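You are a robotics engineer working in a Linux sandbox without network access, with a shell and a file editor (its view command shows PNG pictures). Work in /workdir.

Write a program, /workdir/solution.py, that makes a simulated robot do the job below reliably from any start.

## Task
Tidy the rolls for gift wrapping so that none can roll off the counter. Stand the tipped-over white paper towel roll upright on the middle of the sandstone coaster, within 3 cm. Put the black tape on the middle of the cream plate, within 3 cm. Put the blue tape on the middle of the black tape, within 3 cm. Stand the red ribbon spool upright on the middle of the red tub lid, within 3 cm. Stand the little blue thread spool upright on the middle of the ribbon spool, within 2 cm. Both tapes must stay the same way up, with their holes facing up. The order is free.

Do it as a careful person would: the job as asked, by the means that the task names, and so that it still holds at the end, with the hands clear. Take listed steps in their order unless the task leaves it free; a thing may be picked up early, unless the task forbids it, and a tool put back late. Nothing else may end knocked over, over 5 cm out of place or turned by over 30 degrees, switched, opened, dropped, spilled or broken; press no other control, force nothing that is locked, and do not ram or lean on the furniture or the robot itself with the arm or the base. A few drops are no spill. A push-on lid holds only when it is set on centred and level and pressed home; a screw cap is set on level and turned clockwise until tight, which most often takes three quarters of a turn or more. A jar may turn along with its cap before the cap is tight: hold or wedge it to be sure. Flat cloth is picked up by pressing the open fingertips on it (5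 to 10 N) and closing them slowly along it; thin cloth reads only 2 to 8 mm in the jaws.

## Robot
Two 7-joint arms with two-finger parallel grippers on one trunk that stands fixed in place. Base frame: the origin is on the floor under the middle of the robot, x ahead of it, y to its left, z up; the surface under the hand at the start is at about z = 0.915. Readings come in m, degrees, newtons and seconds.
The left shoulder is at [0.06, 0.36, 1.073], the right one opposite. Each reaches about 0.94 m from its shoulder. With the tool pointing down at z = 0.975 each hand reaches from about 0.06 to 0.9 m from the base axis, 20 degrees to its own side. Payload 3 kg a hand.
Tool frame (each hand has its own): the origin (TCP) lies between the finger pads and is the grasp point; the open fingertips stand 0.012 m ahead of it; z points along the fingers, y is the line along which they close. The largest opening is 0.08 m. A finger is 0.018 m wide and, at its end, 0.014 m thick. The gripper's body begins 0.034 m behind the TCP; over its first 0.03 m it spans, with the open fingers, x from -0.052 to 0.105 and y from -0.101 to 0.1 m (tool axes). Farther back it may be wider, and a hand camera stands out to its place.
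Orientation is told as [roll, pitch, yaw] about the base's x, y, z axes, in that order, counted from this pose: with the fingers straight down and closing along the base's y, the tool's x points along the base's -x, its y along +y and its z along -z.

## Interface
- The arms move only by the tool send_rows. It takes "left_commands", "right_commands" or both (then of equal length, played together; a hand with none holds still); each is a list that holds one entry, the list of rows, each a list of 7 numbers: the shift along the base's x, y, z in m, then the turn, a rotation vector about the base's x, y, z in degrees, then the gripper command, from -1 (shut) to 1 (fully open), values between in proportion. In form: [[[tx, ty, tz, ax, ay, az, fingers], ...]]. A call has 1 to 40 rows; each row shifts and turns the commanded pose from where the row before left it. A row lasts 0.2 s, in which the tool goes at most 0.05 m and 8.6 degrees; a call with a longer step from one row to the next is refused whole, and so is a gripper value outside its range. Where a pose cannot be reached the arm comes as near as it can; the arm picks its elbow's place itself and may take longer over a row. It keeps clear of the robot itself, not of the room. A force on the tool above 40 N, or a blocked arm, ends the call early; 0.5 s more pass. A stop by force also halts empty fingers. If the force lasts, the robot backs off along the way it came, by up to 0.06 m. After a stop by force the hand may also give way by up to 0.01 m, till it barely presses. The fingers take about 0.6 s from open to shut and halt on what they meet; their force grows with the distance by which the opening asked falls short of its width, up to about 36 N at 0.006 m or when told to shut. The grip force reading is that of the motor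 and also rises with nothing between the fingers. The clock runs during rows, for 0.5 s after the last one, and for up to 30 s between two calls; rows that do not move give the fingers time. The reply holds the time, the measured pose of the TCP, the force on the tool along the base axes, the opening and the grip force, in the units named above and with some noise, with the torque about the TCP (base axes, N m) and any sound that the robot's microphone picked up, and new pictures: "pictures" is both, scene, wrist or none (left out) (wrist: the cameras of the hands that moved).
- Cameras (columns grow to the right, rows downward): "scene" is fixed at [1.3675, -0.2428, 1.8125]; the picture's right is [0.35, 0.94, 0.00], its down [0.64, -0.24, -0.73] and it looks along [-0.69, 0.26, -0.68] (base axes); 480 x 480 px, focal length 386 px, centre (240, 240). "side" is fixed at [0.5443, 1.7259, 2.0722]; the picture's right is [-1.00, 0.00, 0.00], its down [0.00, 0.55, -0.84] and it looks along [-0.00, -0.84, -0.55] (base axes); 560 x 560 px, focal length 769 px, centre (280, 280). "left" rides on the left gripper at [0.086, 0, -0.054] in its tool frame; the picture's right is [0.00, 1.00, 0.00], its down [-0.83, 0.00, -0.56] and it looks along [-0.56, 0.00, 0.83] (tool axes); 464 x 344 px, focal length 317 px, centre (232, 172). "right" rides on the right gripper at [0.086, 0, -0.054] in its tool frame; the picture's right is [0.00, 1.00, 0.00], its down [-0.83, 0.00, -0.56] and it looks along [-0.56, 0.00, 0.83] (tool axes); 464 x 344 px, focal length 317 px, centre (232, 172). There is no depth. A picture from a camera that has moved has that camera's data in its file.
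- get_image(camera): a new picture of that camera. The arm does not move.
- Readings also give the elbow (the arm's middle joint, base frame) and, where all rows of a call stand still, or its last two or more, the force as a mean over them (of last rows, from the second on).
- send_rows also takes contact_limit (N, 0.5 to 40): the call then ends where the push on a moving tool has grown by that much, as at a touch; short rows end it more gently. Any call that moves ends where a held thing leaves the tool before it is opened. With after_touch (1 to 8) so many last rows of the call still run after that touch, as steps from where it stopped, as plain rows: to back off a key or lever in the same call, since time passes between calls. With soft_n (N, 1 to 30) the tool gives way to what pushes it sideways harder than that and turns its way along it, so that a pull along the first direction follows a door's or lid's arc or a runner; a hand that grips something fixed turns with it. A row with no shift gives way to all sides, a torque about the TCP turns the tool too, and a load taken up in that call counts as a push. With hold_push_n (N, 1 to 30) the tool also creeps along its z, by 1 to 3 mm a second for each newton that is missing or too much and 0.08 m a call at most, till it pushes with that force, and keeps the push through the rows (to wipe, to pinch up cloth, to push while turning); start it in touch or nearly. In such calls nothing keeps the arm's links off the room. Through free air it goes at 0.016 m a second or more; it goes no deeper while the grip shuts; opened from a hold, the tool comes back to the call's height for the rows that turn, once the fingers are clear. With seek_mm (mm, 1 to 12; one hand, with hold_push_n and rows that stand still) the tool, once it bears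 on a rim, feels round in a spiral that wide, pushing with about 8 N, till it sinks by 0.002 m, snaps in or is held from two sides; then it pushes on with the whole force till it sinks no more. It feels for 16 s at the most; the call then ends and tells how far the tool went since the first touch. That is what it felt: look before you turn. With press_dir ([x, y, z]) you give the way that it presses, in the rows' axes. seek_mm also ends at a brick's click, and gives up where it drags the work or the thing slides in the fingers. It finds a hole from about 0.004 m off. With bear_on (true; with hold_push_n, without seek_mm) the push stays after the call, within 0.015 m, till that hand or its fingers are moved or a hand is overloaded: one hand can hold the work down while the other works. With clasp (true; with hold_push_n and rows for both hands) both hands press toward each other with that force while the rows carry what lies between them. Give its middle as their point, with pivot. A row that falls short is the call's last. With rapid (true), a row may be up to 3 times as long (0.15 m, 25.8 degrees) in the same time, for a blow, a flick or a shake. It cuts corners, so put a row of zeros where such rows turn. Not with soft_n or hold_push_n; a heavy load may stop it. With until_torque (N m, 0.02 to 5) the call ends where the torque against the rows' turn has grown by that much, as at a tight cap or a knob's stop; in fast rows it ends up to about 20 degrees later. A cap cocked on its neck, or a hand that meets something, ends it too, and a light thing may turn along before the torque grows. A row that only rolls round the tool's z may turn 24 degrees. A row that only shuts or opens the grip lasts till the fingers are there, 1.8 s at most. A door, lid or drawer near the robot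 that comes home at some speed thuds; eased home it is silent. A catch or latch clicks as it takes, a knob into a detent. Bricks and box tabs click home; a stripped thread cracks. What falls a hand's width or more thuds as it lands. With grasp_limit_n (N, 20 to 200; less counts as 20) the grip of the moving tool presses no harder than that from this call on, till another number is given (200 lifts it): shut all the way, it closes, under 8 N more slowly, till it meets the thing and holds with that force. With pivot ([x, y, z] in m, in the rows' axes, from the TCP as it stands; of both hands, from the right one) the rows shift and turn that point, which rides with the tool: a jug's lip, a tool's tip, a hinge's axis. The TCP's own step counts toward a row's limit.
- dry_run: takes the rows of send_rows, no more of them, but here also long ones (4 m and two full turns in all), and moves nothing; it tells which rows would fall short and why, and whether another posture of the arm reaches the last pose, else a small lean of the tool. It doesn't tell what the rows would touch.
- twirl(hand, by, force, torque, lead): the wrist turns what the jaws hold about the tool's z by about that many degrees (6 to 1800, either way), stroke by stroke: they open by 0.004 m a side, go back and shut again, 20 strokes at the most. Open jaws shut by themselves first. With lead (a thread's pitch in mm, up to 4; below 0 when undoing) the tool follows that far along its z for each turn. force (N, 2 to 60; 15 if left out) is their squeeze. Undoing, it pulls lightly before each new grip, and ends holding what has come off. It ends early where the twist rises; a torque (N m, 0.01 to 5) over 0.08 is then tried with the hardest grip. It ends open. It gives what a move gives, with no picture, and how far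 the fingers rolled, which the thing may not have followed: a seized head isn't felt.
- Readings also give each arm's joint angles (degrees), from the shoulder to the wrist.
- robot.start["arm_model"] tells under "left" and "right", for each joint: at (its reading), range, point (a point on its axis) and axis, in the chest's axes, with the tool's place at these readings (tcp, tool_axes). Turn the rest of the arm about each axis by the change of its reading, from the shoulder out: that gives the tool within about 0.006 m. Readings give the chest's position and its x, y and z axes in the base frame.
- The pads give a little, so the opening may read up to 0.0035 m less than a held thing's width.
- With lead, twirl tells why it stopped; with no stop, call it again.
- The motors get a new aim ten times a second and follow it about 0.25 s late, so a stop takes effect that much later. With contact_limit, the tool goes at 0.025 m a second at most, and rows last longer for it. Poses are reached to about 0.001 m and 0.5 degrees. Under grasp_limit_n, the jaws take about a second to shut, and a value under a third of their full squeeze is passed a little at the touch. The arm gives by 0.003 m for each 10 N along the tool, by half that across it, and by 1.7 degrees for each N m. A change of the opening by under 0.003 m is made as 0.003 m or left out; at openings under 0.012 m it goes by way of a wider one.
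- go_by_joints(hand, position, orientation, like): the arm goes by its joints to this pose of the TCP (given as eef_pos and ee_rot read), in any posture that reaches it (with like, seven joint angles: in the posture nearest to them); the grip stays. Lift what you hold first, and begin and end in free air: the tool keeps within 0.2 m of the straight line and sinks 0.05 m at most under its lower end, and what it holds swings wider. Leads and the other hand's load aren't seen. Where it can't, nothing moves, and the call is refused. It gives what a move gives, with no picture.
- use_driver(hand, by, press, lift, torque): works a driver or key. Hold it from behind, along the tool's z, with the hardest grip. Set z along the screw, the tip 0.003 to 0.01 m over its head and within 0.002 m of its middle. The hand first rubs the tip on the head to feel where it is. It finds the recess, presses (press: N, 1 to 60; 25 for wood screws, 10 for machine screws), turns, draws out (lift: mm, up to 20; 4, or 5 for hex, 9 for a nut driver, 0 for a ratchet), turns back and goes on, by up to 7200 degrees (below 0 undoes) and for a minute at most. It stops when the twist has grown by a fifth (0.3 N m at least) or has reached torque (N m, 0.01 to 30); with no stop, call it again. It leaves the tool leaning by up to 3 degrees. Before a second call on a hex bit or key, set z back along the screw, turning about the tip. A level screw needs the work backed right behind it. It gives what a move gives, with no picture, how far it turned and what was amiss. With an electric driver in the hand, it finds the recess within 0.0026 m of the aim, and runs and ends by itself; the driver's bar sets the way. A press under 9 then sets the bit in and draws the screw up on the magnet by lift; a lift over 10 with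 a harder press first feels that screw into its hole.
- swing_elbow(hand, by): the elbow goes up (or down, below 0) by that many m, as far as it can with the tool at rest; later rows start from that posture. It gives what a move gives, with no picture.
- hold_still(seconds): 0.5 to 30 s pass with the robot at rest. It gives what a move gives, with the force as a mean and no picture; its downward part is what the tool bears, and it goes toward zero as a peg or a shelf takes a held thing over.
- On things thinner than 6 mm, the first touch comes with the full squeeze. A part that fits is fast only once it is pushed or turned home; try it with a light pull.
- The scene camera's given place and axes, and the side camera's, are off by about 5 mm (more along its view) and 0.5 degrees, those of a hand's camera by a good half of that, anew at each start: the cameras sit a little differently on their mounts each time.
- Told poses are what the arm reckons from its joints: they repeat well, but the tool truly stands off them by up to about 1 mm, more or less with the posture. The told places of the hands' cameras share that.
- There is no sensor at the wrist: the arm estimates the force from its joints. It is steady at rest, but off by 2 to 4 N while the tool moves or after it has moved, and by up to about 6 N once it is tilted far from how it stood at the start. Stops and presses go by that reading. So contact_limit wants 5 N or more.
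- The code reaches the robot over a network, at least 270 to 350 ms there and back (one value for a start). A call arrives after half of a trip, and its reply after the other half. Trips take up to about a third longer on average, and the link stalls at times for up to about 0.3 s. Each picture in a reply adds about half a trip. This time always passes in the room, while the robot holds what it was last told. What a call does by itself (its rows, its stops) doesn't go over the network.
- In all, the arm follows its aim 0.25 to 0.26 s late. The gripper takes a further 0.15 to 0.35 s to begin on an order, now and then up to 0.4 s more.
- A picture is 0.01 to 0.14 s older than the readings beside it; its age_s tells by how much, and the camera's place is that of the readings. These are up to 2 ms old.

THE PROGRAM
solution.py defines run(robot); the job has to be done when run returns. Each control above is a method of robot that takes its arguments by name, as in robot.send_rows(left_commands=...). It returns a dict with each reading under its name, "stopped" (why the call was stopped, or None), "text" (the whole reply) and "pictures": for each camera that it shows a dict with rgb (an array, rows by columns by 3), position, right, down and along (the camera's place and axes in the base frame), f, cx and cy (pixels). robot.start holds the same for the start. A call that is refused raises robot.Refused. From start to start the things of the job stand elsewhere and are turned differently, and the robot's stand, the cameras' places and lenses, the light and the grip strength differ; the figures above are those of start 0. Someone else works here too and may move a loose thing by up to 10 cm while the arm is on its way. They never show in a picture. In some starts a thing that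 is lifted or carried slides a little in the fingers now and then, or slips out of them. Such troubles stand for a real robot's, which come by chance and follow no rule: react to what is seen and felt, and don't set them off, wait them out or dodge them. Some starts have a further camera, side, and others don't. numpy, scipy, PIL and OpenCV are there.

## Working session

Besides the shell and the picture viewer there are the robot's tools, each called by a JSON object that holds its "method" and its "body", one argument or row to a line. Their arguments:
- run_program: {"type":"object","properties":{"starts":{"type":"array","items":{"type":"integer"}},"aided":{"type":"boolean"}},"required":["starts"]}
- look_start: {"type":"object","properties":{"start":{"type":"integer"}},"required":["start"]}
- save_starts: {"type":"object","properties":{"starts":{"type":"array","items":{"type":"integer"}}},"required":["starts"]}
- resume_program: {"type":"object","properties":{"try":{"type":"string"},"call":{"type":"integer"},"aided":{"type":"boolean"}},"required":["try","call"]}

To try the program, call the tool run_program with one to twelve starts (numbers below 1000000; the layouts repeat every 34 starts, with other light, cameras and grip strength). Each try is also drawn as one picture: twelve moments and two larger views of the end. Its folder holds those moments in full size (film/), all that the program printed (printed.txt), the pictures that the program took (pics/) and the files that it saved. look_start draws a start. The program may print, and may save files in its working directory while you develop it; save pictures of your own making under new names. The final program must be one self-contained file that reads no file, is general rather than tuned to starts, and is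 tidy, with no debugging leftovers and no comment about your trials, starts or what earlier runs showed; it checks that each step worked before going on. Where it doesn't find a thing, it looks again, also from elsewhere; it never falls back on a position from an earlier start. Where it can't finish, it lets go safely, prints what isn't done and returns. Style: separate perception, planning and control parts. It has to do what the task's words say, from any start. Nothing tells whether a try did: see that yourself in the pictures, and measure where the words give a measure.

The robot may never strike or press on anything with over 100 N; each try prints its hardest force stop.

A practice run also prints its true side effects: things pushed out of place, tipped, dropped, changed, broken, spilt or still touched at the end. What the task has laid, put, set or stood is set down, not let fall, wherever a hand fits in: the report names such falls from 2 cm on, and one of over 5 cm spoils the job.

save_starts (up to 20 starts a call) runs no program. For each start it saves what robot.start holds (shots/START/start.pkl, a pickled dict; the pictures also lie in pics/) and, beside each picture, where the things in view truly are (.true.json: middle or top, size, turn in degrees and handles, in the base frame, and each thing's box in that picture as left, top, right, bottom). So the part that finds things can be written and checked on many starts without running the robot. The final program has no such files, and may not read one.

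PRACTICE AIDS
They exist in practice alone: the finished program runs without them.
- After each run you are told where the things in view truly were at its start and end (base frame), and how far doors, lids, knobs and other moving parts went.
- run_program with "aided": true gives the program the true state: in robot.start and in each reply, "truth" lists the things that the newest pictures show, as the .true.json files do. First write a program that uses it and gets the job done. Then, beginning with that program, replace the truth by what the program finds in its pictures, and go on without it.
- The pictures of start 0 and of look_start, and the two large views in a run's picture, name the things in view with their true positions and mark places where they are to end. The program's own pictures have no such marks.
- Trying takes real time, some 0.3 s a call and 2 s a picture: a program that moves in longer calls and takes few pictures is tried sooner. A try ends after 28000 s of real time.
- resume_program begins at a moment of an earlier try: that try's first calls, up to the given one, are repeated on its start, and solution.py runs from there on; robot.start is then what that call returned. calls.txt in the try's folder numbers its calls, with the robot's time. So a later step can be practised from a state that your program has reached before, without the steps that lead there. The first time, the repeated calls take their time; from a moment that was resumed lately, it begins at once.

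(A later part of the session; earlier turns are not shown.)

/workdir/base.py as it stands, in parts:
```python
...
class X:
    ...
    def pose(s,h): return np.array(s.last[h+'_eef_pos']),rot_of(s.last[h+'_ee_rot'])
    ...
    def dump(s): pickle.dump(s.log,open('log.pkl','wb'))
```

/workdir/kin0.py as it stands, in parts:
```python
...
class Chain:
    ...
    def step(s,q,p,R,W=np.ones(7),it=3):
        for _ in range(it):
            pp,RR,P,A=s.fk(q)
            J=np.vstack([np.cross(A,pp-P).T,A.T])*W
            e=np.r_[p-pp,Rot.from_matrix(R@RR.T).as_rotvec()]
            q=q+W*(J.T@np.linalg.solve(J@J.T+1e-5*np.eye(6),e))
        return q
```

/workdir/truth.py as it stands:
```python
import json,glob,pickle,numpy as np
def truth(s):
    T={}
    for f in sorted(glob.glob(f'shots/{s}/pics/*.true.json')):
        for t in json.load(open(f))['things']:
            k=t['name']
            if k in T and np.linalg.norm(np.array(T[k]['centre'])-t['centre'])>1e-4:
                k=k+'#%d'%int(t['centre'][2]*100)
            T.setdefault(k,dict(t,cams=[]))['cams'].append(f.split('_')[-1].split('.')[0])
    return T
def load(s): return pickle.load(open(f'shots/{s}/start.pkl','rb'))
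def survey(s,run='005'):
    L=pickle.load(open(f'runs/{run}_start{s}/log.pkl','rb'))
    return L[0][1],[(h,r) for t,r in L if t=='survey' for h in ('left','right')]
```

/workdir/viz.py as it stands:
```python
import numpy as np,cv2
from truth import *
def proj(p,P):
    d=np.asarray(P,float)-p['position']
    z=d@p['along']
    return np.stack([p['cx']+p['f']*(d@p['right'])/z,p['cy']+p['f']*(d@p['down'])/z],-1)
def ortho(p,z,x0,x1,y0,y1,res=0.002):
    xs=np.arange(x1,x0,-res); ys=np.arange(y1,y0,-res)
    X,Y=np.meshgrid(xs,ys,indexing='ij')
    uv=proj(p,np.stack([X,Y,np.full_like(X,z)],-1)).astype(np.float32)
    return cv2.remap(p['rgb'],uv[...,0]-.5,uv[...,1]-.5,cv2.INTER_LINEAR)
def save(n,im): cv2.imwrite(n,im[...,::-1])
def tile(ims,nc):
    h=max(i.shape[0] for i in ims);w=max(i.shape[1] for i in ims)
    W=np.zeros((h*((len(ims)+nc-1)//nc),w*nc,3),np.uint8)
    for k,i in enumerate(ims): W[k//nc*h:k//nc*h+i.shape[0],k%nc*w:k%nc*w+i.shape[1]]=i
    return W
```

View /tmp/a.png

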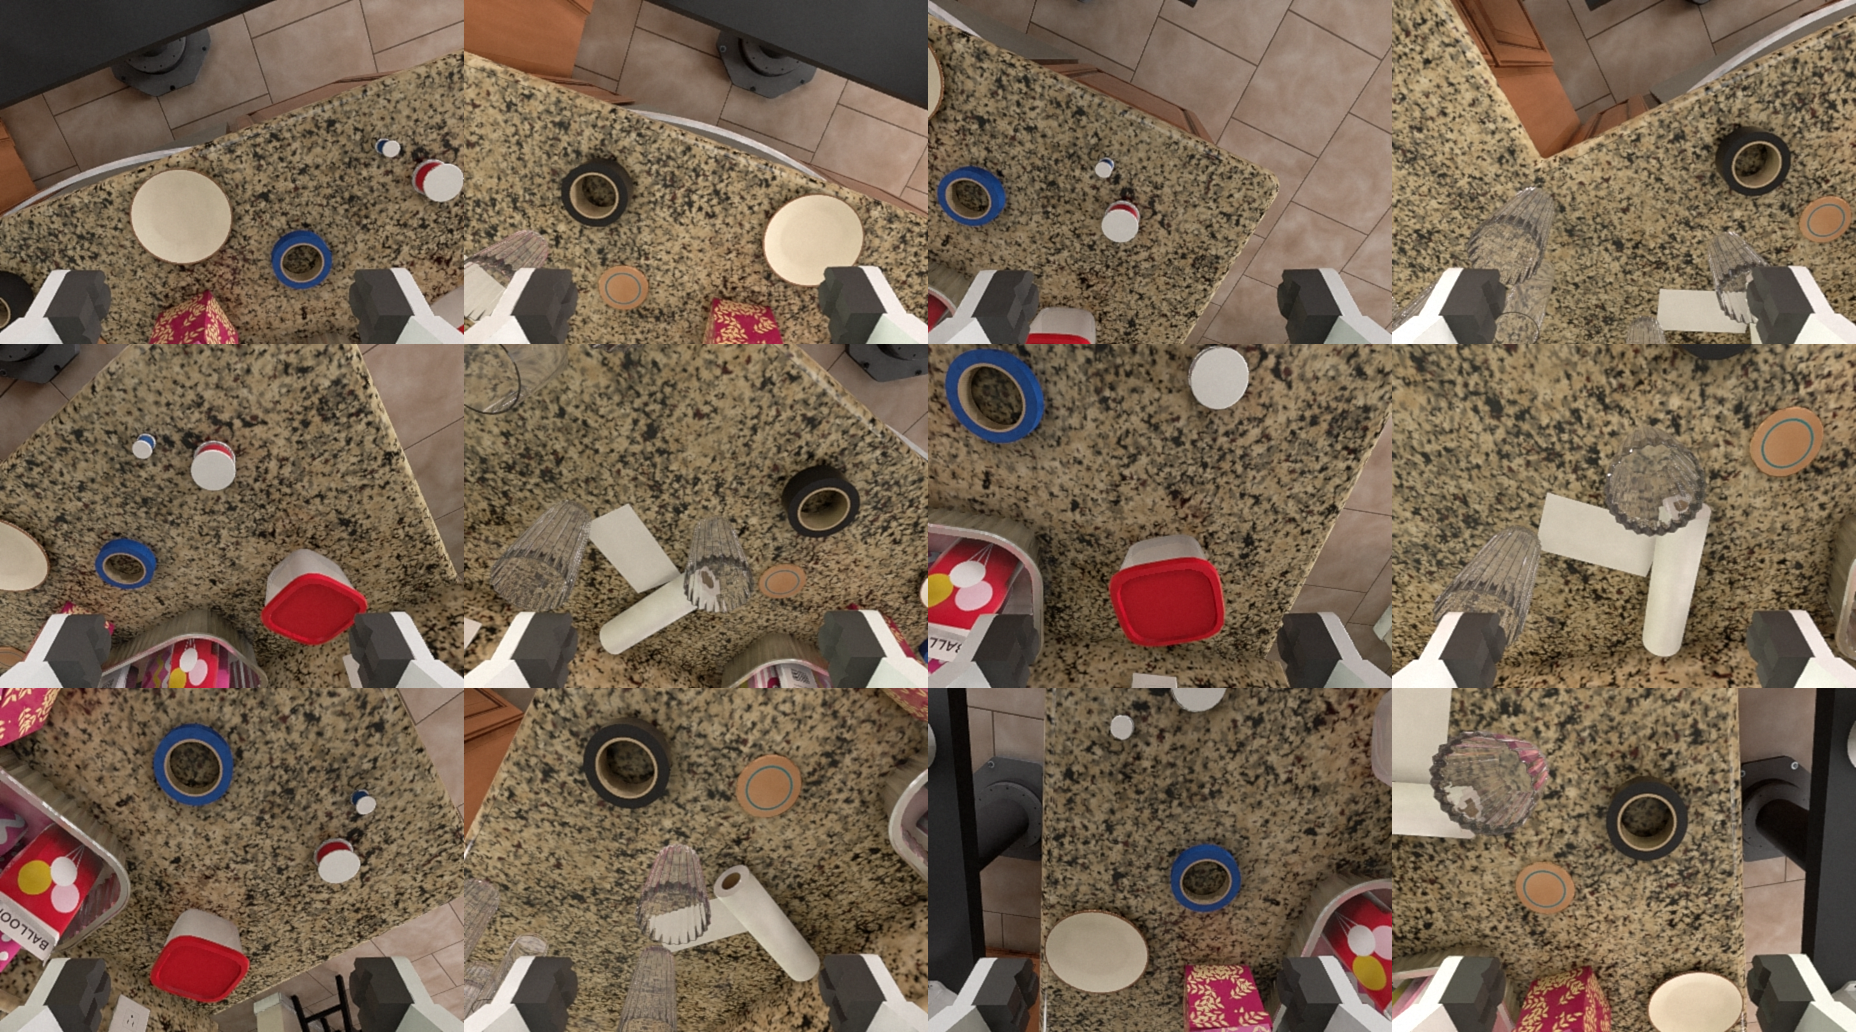

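View /tmp/b.png

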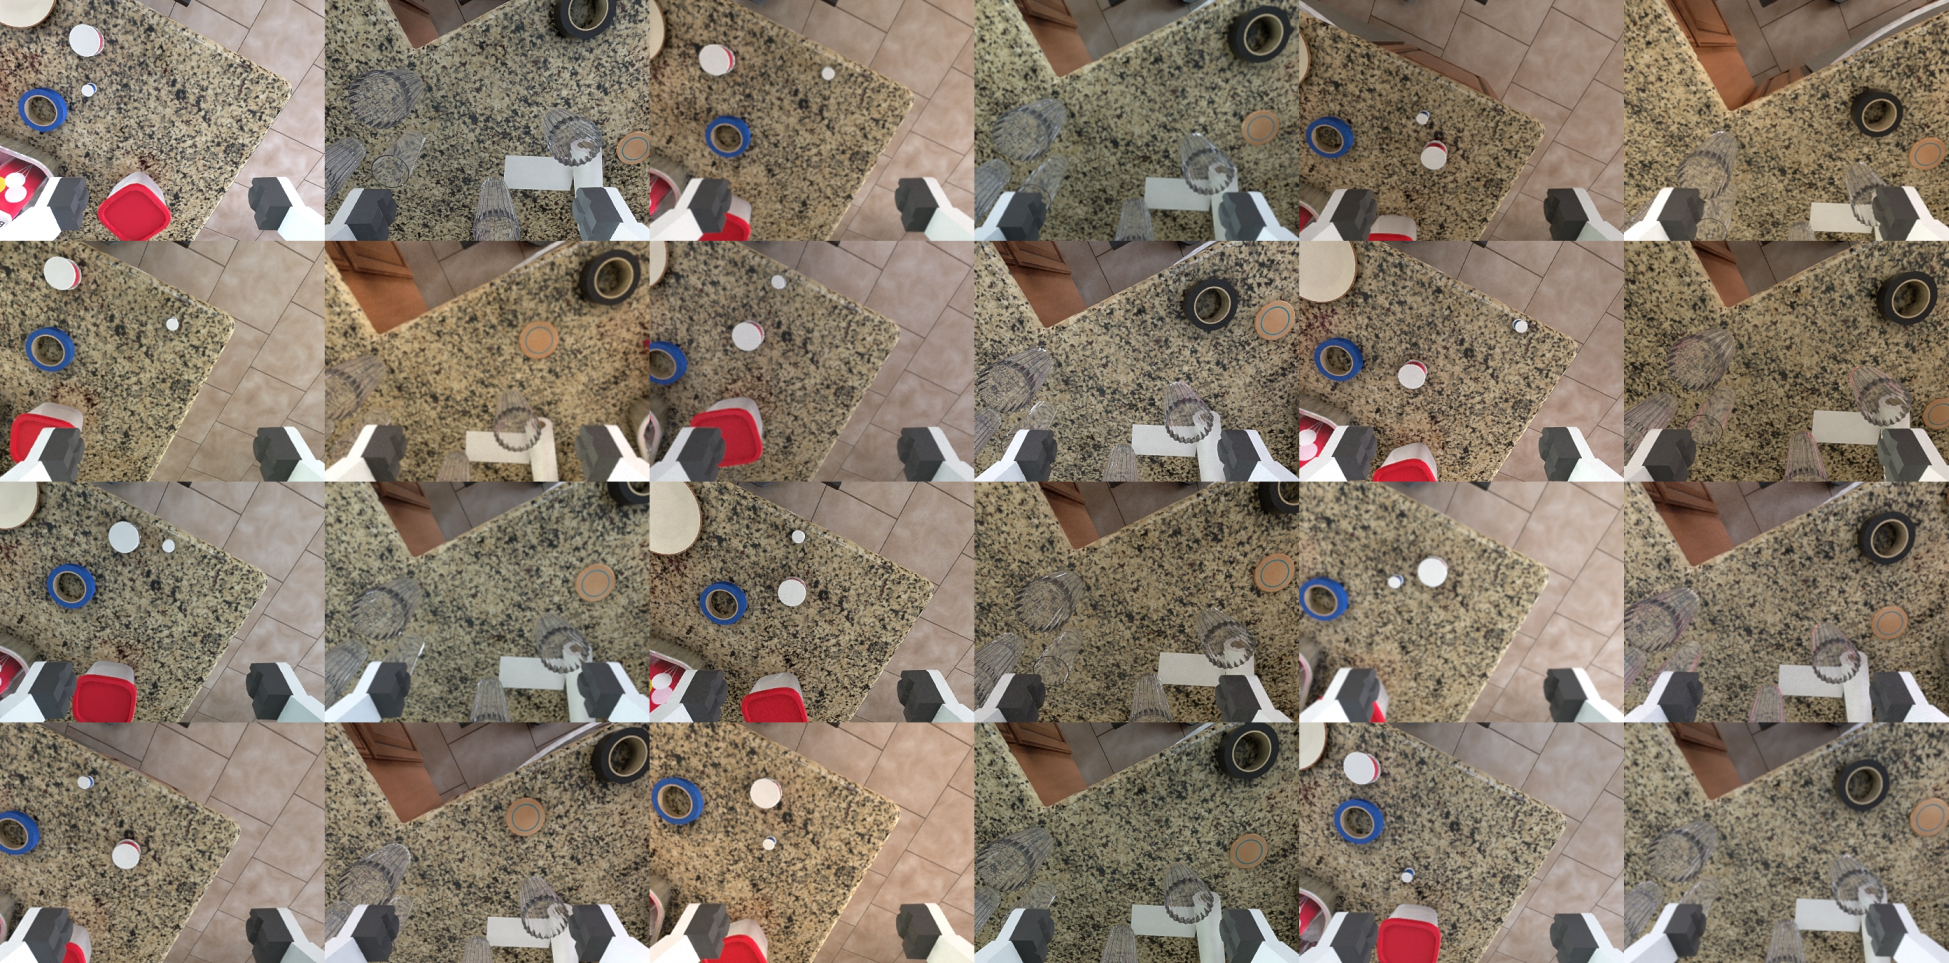

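```bash
mkdir -p /workdir/src; cd /workdir; cat > src/a_common.py <<'E'
"""Tidy the gift-wrapping rolls: stand the paper towel roll on its coaster, stack the two tapes
on the plate and the two spools on the tub's lid.

The file has four parts: perception (what is where), planning (how to move), control (moving
the arms and feeling what happens) and the job, which ties them together and checks each step.
Lengths are in metres and places in the robot's base frame.
"""
import copy
import itertools
from dataclasses import dataclass, field, replace

import cv2
import numpy as np
from scipy import ndimage, optimize
from scipy.spatial.transform import Rotation

cv2.setNumThreads(1)

HANDS = ('left', 'right')
SIDE = {'left': 1, 'right': -1}
UP = np.array([0., 0., 1.])
TOOL_DOWN = np.diag([-1., 1., -1.])
COUNTER_Z = 0.915


def unit(v):
    return v / (np.linalg.norm(v, axis=-1, keepdims=True) + 1e-12)


def heading(degrees):
    """The level direction at this angle from the base's x."""
    return np.array([np.cos(np.radians(degrees)), np.sin(np.radians(degrees)), 0.])


def bearing(v):
    return float(np.degrees(np.arctan2(v[1], v[0])))


def turn(axis, degrees):
    return Rotation.from_rotvec(np.radians(degrees) * np.asarray(axis, float)).as_matrix()


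def across(axis):
    """Two directions at right angles to the axis and to each other."""
    first = unit(np.cross(axis, UP if abs(axis[2]) < 0.9 else [0., 1., 0.]))
    return first, np.cross(axis, first)


def gap(a, b):
    """The level distance between two points."""
    return float(np.hypot(a[0] - b[0], a[1] - b[1]))


@dataclass(frozen=True, eq=False)
class Pose:
    """The TCP's place and the tool's axes (as columns)."""
    p: np.ndarray
    R: np.ndarray

    @staticmethod
    def from_reading(position, angles):
        R = Rotation.from_euler('xyz', angles, degrees=True).as_matrix() @ TOOL_DOWN
        return Pose(np.array(position, float), R)

    def angles(self):
        return Rotation.from_matrix(self.R @ TOOL_DOWN).as_euler('xyz', degrees=True)

    def shifted(self, by):
        return Pose(self.p + by, self.R)

    def at_height(self, z):
        return Pose(np.array([self.p[0], self.p[1], z]), self.R)

    def to_base(self, points):
        return self.p + np.asarray(points) @ self.R.T

    def to_tool(self, points):
        return (np.asarray(points) - self.p) @ self.R

    def step_to(self, other):
        """The shift and the turn (a rotation vector in degrees) that lead to the other pose."""
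        return other.p - self.p, Rotation.from_matrix(other.R @ self.R.T).as_rotvec(degrees=True)
E
cat > src/b_camera.py <<'E'


# ======================================================================================
# Perception: cameras
# ======================================================================================

class Grid:
    """Square cells over the part of the room in which the job is done."""
    LOW, HIGH = np.array([0.14, -0.90]), np.array([1.18, 0.86])

    def __init__(self, cell):
        self.cell = cell
        self.shape = tuple(np.round((self.HIGH - self.LOW) / cell).astype(int))

    def place(self, index):
        return self.LOW + np.asarray(index) * self.cell

    def index(self, points):
        return (np.asarray(points)[..., :2] - self.LOW) / self.cell


class Shot:
    """One picture with its camera. `usable` is False where the hand or its load is in the way."""

    def __init__(self, camera, picture):
        self.camera, self.rgb = camera, picture['rgb']
        self.origin = np.array(picture['position'], float)
        self.axes = unit(np.array([picture['right'], picture['down'], picture['along']], float))
        self.f = picture['f']
        self.centre = np.array([picture['cx'], picture['cy']]) - 0.5
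        self.usable = np.ones(self.rgb.shape[:2], np.uint8)
        self.colours = None

    def remounted(self, error):
        """This shot with the camera shifted (error[:3]) and turned (error[3:]) in its own axes."""
        shot = copy.copy(self)
        shot.origin = self.origin + error[:3] @ self.axes
        shot.axes = Rotation.from_rotvec(error[3:]).as_matrix().T @ self.axes
        return shot

    def project(self, points):
        local = (points - self.origin) @ self.axes.T
        return self.centre + self.f * local[..., :2] / np.maximum(local[..., 2:], 1e-3)

    def on_level(self, pixels, z):
        """Where the rays through these pixels meet the level z."""
        flat = (pixels - self.centre) / self.f
        rays = flat @ self.axes[:2] + self.axes[2]
        return self.origin + rays * (z - self.origin[2]) / np.minimum(rays[..., 2:], -1e-3)

    def hide(self, corners):
        """Mark the convex body with these corners as being in the way."""
        pixels = np.clip(self.project(corners), -4000, 4000).astype(np.int32)
        cv2.fillConvexPoly(self.usable, cv2.convexHull(pixels), 0)

    def homography(self, grid, z):
        """The map from the grid's (column, row) at the level z to pixels."""
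        lens = np.array([[self.f, 0, self.centre[0]], [0, self.f, self.centre[1]], [0, 0, 1]])
        plane = np.array([[0, grid.cell, 0], [grid.cell, 0, 0], np.r_[grid.LOW, z] - self.origin])
        return lens @ self.axes @ plane.T

    def from_above(self, image, grid, z):
        """An image of this camera as it would look from straight above if it lay at the level z."""
        H = self.homography(grid, z)
        flat = cv2.warpPerspective(image, H, grid.shape[::-1],
                                   flags=cv2.INTER_LINEAR | cv2.WARP_INVERSE_MAP)
        rows, columns = np.ogrid[:grid.shape[0], :grid.shape[1]]
        flat[H[2, 1] * rows < 0.01 - H[2, 2] - H[2, 0] * columns] = 0
        return flat

    def into_picture(self, image, grid, z):
        """The reverse of from_above."""
        return cv2.warpPerspective(image, self.homography(grid, z), self.rgb.shape[1::-1])


def speckles(shot, grid, z):
    """The counter's pattern as this shot shows it from above, and where the shot covers it."""
    grey = np.sqrt(cv2.cvtColor(shot.rgb, cv2.COLOR_RGB2GRAY).astype(np.float32))
    flat = shot.from_above(cv2.GaussianBlur(grey, (0, 0), 0.6), grid, z)
    covered = shot.from_above(shot.usable * np.uint8(255), grid, z) == 255
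    weight = covered.astype(np.float32)

    def smooth(sigma):
        return (cv2.GaussianBlur(flat * weight, (0, 0), sigma)
                / (cv2.GaussianBlur(weight, (0, 0), sigma) + 1e-6))
    return (smooth(0.7) - smooth(2.5)) * weight, covered


def match_speckles(shots, grid, half=9, reach=10):
    """Patches of the counter that two shots show: rows of (shot, place in it, shot, place)."""
    flats, covers = zip(*(speckles(shot, grid, COUNTER_Z) for shot in shots))
    square = np.ones((2 * half + 1,) * 2, np.uint8)
    covers = [cv2.erode(cover.astype(np.uint8), square) for cover in covers]
    wide, matches = half + reach, []
    for i, j in itertools.product(*(range(wide, n - wide, 2 * half) for n in grid.shape)):
        spot = np.r_[grid.place((i, j)), COUNTER_Z]
        seeing = sorted((k for k in range(len(shots)) if covers[k][i, j]),
                        key=lambda k: np.linalg.norm(shots[k].origin - spot))
        for a, b in itertools.product(seeing[:2], seeing[1:]):
            patch = flats[a][i - half:i + half + 1, j - half:j + half + 1]
            if a == b or patch.std() < 0.15:
                continue
            score = cv2.matchTemplate(flats[b][i - wide:i + wide + 1, j - wide:j + wide + 1],
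                                      patch, cv2.TM_CCOEFF_NORMED)
            _, best, _, (c, r) = cv2.minMaxLoc(score)
            if best > 0.7 and 0 < min(r, c) and max(r, c) < 2 * reach:
                peak = [n + (lo - hi) / (2 * (lo + hi - 2 * best) - 1e-9) for n, (lo, _, hi) in
                        ((r, score[r - 1:r + 2, c]), (c, score[r, c - 1:c + 2]))]
                matches.append([a, *spot[:2], b, *grid.place(np.add((i, j), peak) - reach)])
    return np.array(matches).reshape(-1, 6)


def calibrate(shots):
    """Find how each camera sits on its mount, from the counter's pattern in overlapping shots."""
    cameras = sorted({shot.camera for shot in shots})
    matches = match_speckles(shots, Grid(0.003))
    owner = matches[:, [0, 3]].astype(int)
    places = np.dstack([matches[:, [1, 4]], matches[:, [2, 5]], np.full(owner.shape, COUNTER_Z)])
    pixels = [shot.project(places[owner == k]) for k, shot in enumerate(shots)]
    spread = np.array([[0.003] * 3 + [0.005] * 3 if camera in HANDS else [0.007] * 3 + [0.009] * 3
                       for camera in cameras])

    def mounts(x):
        return dict(zip(cameras, x.reshape(-1, 6) * spread))

    def misfit(x):
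        errors, hits = mounts(x), np.empty_like(places)
        for k, shot in enumerate(shots):
            hits[owner == k] = shot.remounted(errors[shot.camera]).on_level(pixels[k], COUNTER_Z)
        return np.r_[(hits[:, 0, :2] - hits[:, 1, :2]).ravel() / 0.001, x]

    x = np.zeros(spread.size)
    for scale in (4., 1.):
        x = optimize.least_squares(misfit, x, loss='cauchy', f_scale=scale, max_nfev=15).x
    return mounts(x)
E
cat > build.sh <<'E'
cat src/[a-z]_*.py > sol.py
E
sh build.sh; cat > t_cal.py <<'E'
from sol import *
from truth import *
import time
np.set_printoptions(precision=1,suppress=True,linewidth=200)
def fingers(shot,pose,w):
    for s in (1,-1):
        c=[[x,s*(w/2+y),z] for x in (-.012,.012) for y,z in ((-.002,.014),(.017,.014),(-.002,-.008),(.005,-.034),(.03,-.034),(.03,-.018))]
        shot.hide(pose.to_base(c))
def shots_of(s,run='005'):
    st,V=survey(s,run); out=[]
    for h,r in V:
        sh=Shot(h,r['pictures'][h]); fingers(sh,Pose.from_reading(r[h+'_eef_pos'],r[h+'_ee_rot']),r[h+'_grip_width']); out.append(sh)
    for c in ('scene','side'):
        if c in st['pictures']: out.append(Shot(c,st['pictures'][c]))
    return out
if __name__=='__main__':
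  res={}
  for s in range(1,13):
    S=shots_of(s); t=time.time(); m=calibrate(S); t=time.time()-t
    S2=[x.remounted(m[x.camera]) for x in S]
    M0=match_speckles(S,Grid(0.003));M=match_speckles(S2,Grid(0.003))
    e=lambda M:np.percentile(np.hypot(M[:,1]-M[:,4],M[:,2]-M[:,5]),[50,90])*1000
    print(s,'%.1fs'%t,len(M0),len(M),e(M0),e(M),[(M[:,3]==k).sum().item() for k in (12,13)],{k:np.r_[v[:3]*1000,np.degrees(v[3:])] for k,v in m.items() if k in HANDS})
    res[s]=S2
  pickle.dump(res,open('/tmp/cal.pkl','wb'))
E
python3 t_cal.py
```

```text
1 0.5s 1363 1358 [4.8 9.7] [0.5 2.7] [289, 205] {'left': array([-4.2,  1.7, -4.5, -0.1,  0.3, -0. ]), 'right': array([ 1.8,  0.1,  6.3, -0. ,  0. ,  0.3])}
2 0.5s 1428 1464 [ 4.9 11.8] [0.5 1.8] [238, 236] {'left': array([-1.7,  1.8, -3.1,  0.1,  0.2,  0.2]), 'right': array([ 1. , -2.7,  3.3,  0.1,  0.3, -0.1])}
3 0.5s 1496 1505 [ 3.5 14. ] [0.5 1.8] [254, 206] {'left': array([ 1.4, -1.8, -0.1, -0.2, -0.1,  0.3]), 'right': array([-0.4,  0.4,  0.6,  0.4,  0. ,  0.2])}
4 0.5s 1453 1509 [ 3.6 20.5] [0.4 1.3] [268, 241] {'left': array([-2.7, -0.7,  1.2,  0. ,  0. ,  0.2]), 'right': array([-1.9,  1.2,  0.1,  0.3,  0. , -0.1])}
5 0.4s 1403 1463 [ 6.1 23.5] [0.5 1.8] [241, 260] {'left': array([ 0.3,  0.3,  2.5, -0.1,  0. ,  0.1]), 'right': array([-0. , -2.7, -4.5,  0.2, -0.2,  0.1])}
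6 0.5s 1463 1458 [ 5.3 13.1] [0.3 1.4] [315, 214] {'left': array([ 1.3, -0.4, -3.3,  0.2,  0.3, -0.3]), 'right': array([ 0.7,  1.5,  8.3, -0.1, -0.2,  0.2])}
7 0.4s 1540 1575 [ 6.2 19.6] [0.3 1.4] [277, 296] {'left': array([ 0.5,  2.4,  1.2,  0. , -0.1, -0.2]), 'right': array([-3.2,  2. , -1. , -0. , -0.1, -0.1])}
8 0.5s 1478 1497 [ 4.8 20.9] [0.7 4.7] [299, 270] {'left': array([ 0.4, -0.5,  1.2,  0.2, -0.3,  0.1]), 'right': array([ 0.5, -3.4,  2. , -0.1,  0.1, -0.1])}
9 0.5s 1375 1388 [ 4.2 22.5] [1.1 4.6] [206, 202] {'left': array([-0.7, -2.9, -1.7, -0. ,  0. ,  0. ]), 'right': array([ 0.3, -5.1,  0.1, -0.4,  0.2, -0.4])}
10 0.8s 1522 1531 [ 3.5 20.2] [0.8 2.4] [213, 279] {'left': array([ 1.9,  0.1,  4. , -0.1,  0. , -0.2]), 'right': array([ 1.8,  0.9,  1.5,  0. , -0. , -0. ])}
11 0.5s 1333 1397 [ 4.3 22. ] [0.7 2.7] [230, 175] {'left': array([-0.6,  3. , -0.5, -0. , -0.1,  0.1]), 'right': array([ 0.9, -0.8, -2.4,  0.1, -0.3, -0.1])}
12 0.5s 1546 1582 [ 4.6 16.9] [0.8 2.5] [250, 354] {'left': array([-1.2, -2.1,  3.3, -0.3, -0.2, -0.1]), 'right': array([ 0.9,  1.2, -5.2,  0.1, -0.1, -0. ])}
```

```bash
cd /workdir; cat > t_cal2.py <<'E'
from t_cal import *
from viz import save,tile
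R=pickle.load(open('/tmp/cal.pkl','rb'))
ims=[]
for s in (6,8,9,10):
    S=R[s];M=match_speckles(S,Grid(0.003)); e=np.hypot(M[:,1]-M[:,4],M[:,2]-M[:,5])*1000
    print(s,np.array([np.median(e[(M[:,3]==k)|(M[:,0]==k)]) for k in range(14)]),[ (x.camera[0]) for x in S])
    for cam in ('left','right','scene','side'):
        im=np.zeros((480,480,3),np.uint8)
        for k,sh in enumerate(S):
            if sh.camera!=cam: continue
            for m in M[M[:,3]==k]:
                a=sh.project(np.r_[m[1:3],COUNTER_Z]);b=sh.project(np.r_[m[4:6],COUNTER_Z])
                f=480/max(sh.rgb.shape)
                cv2.circle(im,tuple((a*f).astype(int)),1,(255,0,0));cv2.line(im,tuple((a*f).astype(int)),tuple((a*f+(b-a)*15).astype(int)),(255,255,255))
        ims.append(im)
save('/tmp/a.png',tile(ims,4))
E
python3 t_cal2.py
```

```text
6 [0.5 0.4 0.2 0.3 0.3 0.5 0.4 0.4 0.3 0.3 0.3 0.3 0.3 0.3] ['l', 'r', 'l', 'r', 'l', 'r', 'l', 'r', 'l', 'r', 'l', 'r', 's', 's']
8 [0.5 1.4 0.2 1.  0.4 2.2 0.2 1.5 0.2 1.8 0.4 1.1 0.6 0.6] ['l', 'r', 'l', 'r', 'l', 'r', 'l', 'r', 'l', 'r', 'l', 'r', 's', 's']
9 [1.9 4.4 0.7 1.2 0.7 1.1 1.1 2.  0.9 1.1 0.8 1.  0.8 0.7] ['l', 'r', 'l', 'r', 'l', 'r', 'l', 'r', 'l', 'r', 'l', 'r', 's', 's']
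10 [0.8 0.9 0.5 0.6 0.6 1.  1.  0.8 1.4 1.  0.7 0.6 0.5 0.8] ['l', 'r', 'l', 'r', 'l', 'r', 'l', 'r', 'l', 'r', 'l', 'r', 's', 's']
```

View /tmp/a.png

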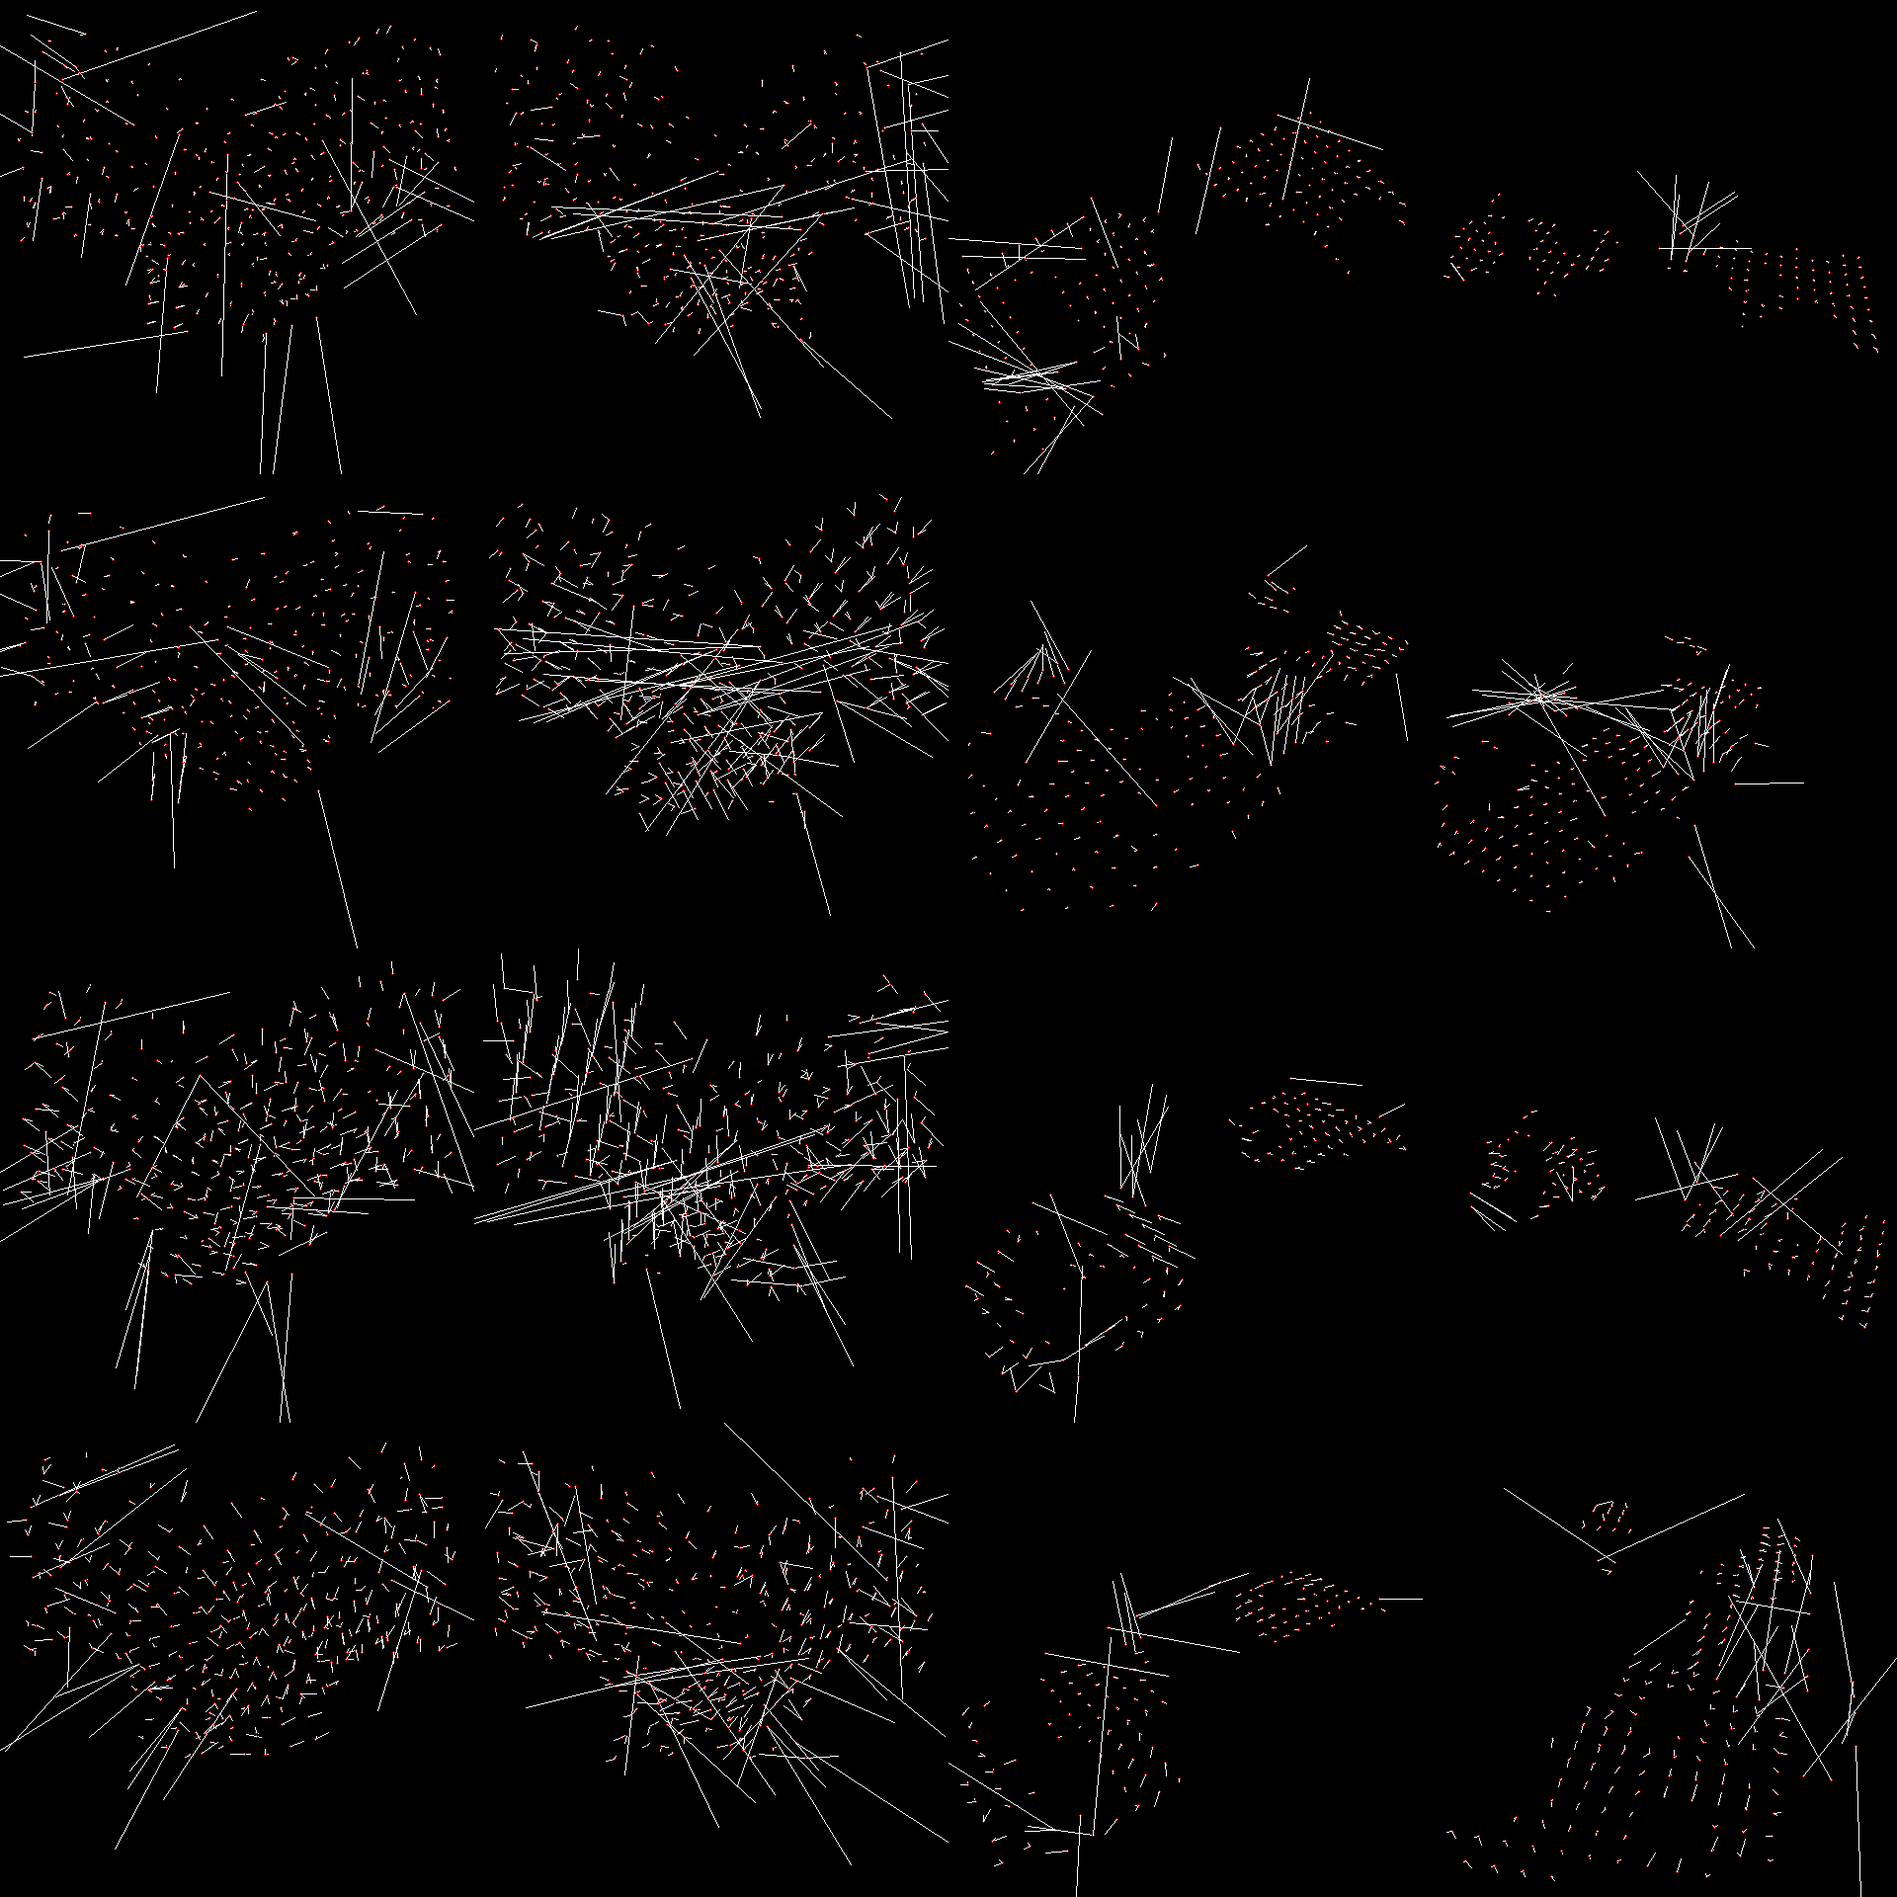

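```bash
cd /workdir; cat > t_cal2.py <<'E'
from t_cal import *
np.set_printoptions(precision=2)
R=pickle.load(open('/tmp/cal.pkl','rb'))
for s in range(1,13):
    st,V=survey(s)
    S=R[s]
    m=calibrate(S);S=[x.remounted(m[x.camera]) for x in S]
    M=match_speckles(S,Grid(0.003)); e=np.hypot(M[:,1]-M[:,4],M[:,2]-M[:,5])*1000
    print(s,np.array([np.median(e[(M[:,3]==k)|(M[:,0]==k)]) for k in range(12)]),'\n   age',np.array([r['pictures'][h]['age_s'] for h,r in V]),{k:np.r_[v[:3]*1000,np.degrees(v[3:])].round(1) for k,v in m.items() if k in HANDS})
E
python3 t_cal2.py
```

```text
1 [0.46 1.88 0.27 0.54 0.4  0.58 0.35 0.84 0.6  1.34 0.31 0.8 ] 
   age [0.03 0.05 0.03 0.04 0.03 0.04 0.03 0.04 0.05 0.03 0.05 0.03] {'left': array([-0.,  0.,  0.,  0.,  0., -0.]), 'right': array([ 0. , -0.1,  0. , -0. ,  0. , -0. ])}
2 [0.48 0.54 0.51 0.34 0.46 0.5  0.8  0.42 0.67 0.45 0.53 0.44] 
   age [0.04 0.05 0.06 0.04 0.04 0.03 0.03 0.05 0.03 0.05 0.03 0.04] {'left': array([-0. , -0.1, -0. , -0. ,  0. ,  0. ]), 'right': array([ 0.1,  0.1, -0. ,  0. , -0. ,  0. ])}
3 [0.44 1.13 0.45 0.64 0.49 0.53 0.48 0.43 0.34 0.53 0.33 0.54] 
   age [0.04 0.02 0.03 0.05 0.04 0.03 0.04 0.03 0.03 0.05 0.05 0.04] {'left': array([ 0. , -0.1,  0. , -0. , -0. ,  0. ]), 'right': array([ 0. ,  0.2, -0.1,  0. ,  0. , -0. ])}
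4 [0.37 0.86 0.28 0.49 0.25 0.74 0.34 0.56 0.28 0.52 0.28 0.48] 
   age [0.03 0.05 0.02 0.04 0.01 0.04 0.04 0.03 0.04 0.03 0.02 0.04] {'left': array([ 0.,  0.,  0.,  0., -0.,  0.]), 'right': array([-0.1,  0.1, -0. ,  0. ,  0. ,  0. ])}
5 [0.86 1.2  0.36 0.38 0.37 0.39 0.42 0.4  0.53 0.35 0.46 0.46] 
   age [0.03 0.05 0.03 0.05 0.04 0.03 0.02 0.04 0.05 0.03 0.04 0.02] {'left': array([ 0.1,  0.1,  0. ,  0. , -0. , -0. ]), 'right': array([ 0.1,  0. , -0. ,  0. , -0. , -0. ])}
6 [0.47 0.38 0.25 0.28 0.26 0.49 0.39 0.37 0.25 0.3  0.28 0.32] 
   age [0.04 0.02 0.05 0.03 0.02 0.04 0.04 0.02 0.03 0.02 0.04 0.02] {'left': array([-0.,  0.,  0.,  0.,  0.,  0.]), 'right': array([-0.1, -0.1,  0. , -0. ,  0. , -0. ])}
7 [0.38 0.4  0.33 0.23 0.27 0.26 0.27 0.31 0.24 0.37 0.31 0.27] 
   age [0.03 0.03 0.03 0.03 0.04 0.04 0.04 0.04 0.04 0.04 0.01 0.01] {'left': array([-0.,  0., -0.,  0.,  0.,  0.]), 'right': array([-0. , -0. ,  0.1, -0. ,  0. , -0. ])}
8 [0.47 1.29 0.23 1.01 0.44 2.17 0.25 1.5  0.23 1.84 0.39 1.09] 
   age [0.04 0.04 0.03 0.03 0.04 0.04 0.05 0.05 0.04 0.04 0.03 0.03] {'left': array([ 0.1, -0.1,  0. , -0. , -0. , -0. ]), 'right': array([ 0.1, -0. ,  0. ,  0. , -0. ,  0. ])}
9 [1.92 4.27 0.65 1.19 0.73 1.16 1.11 2.   0.94 1.13 0.74 1.04] 
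   age [0.09 0.1  0.08 0.09 0.09 0.1  0.09 0.1  0.1  0.12 0.1  0.11] {'left': array([ 0. ,  0.1, -0. ,  0. , -0. , -0. ]), 'right': array([ 0.2, -0.1, -0.1, -0. , -0. , -0. ])}
10 [0.82 0.79 0.54 0.55 0.58 1.   0.96 0.8  1.38 1.04 0.71 0.6 ] 
   age [0.09 0.1  0.1  0.11 0.09 0.09 0.1  0.1  0.09 0.1  0.09 0.1 ] {'left': array([ 0.1, -0.1,  0. , -0. , -0. ,  0. ]), 'right': array([-0. , -0.2,  0.1, -0. ,  0. ,  0. ])}
11 [0.54 1.05 0.65 0.56 0.61 0.61 0.85 0.76 1.34 0.54 0.56 0.62] 
   age [0.03 0.04 0.04 0.05 0.04 0.05 0.05 0.03 0.05 0.04 0.05 0.03] {'left': array([ 0. ,  0. , -0.1,  0. , -0. , -0. ]), 'right': array([ 0. ,  0.1,  0.1,  0. , -0. ,  0. ])}
12 [1.37 0.89 0.44 0.59 1.02 0.6  0.54 0.89 0.78 0.74 0.77 0.9 ] 
   age [0.03 0.06 0.05 0.04 0.04 0.03 0.03 0.06 0.04 0.03 0.03 0.05] {'left': array([ 0.1, -0. , -0.1, -0. , -0. , -0. ]), 'right': array([-0. , -0.1,  0. , -0. , -0. , -0. ])}
```

```bash
cd /workdir; cat > t_carve.py <<'E'
from t_cal import *
from viz import save,tile
import sys
R=pickle.load(open('/tmp/cal.pkl','rb'))
def bare(S,grid,sig=2.5,thr=0.75):
    fl,cv=zip(*(speckles(s,grid,COUNTER_Z) for s in S))
    G=lambda a:cv2.GaussianBlur(a,(0,0),sig)
    en=[np.sqrt(G(f*f)+0.003) for f in fl]
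    best=np.zeros((len(S),)+grid.shape,np.float32)
    for a,b in itertools.combinations(range(len(S)),2):
        n=G(fl[a]*fl[b])/(en[a]*en[b])*(cv[a]&cv[b])
        best[a]=np.maximum(best[a],n);best[b]=np.maximum(best[b],n)
    return best
if __name__=='__main__':
  s=int(sys.argv[1]);S=R[s];g=Grid(0.003);t=time.time()
  best=bare(S,g);print(time.time()-t)
  ims=[]
  for k,sh in enumerate(S):
    m=sh.into_picture(best[k],g,COUNTER_Z)
    im=sh.rgb.copy(); im[m>0.8]=im[m>0.8]*0.5+[0,127,0]; w=(m>0.65)&(m<=0.8); im[w]=im[w]*0.5+[0,0,127]
    ims.append(im if k<12 else cv2.resize(im,(344,344)))
  save('/tmp/a.png',tile(ims,4))
E
python3 t_carve.py 4
```

```text
0.19944548606872559
```

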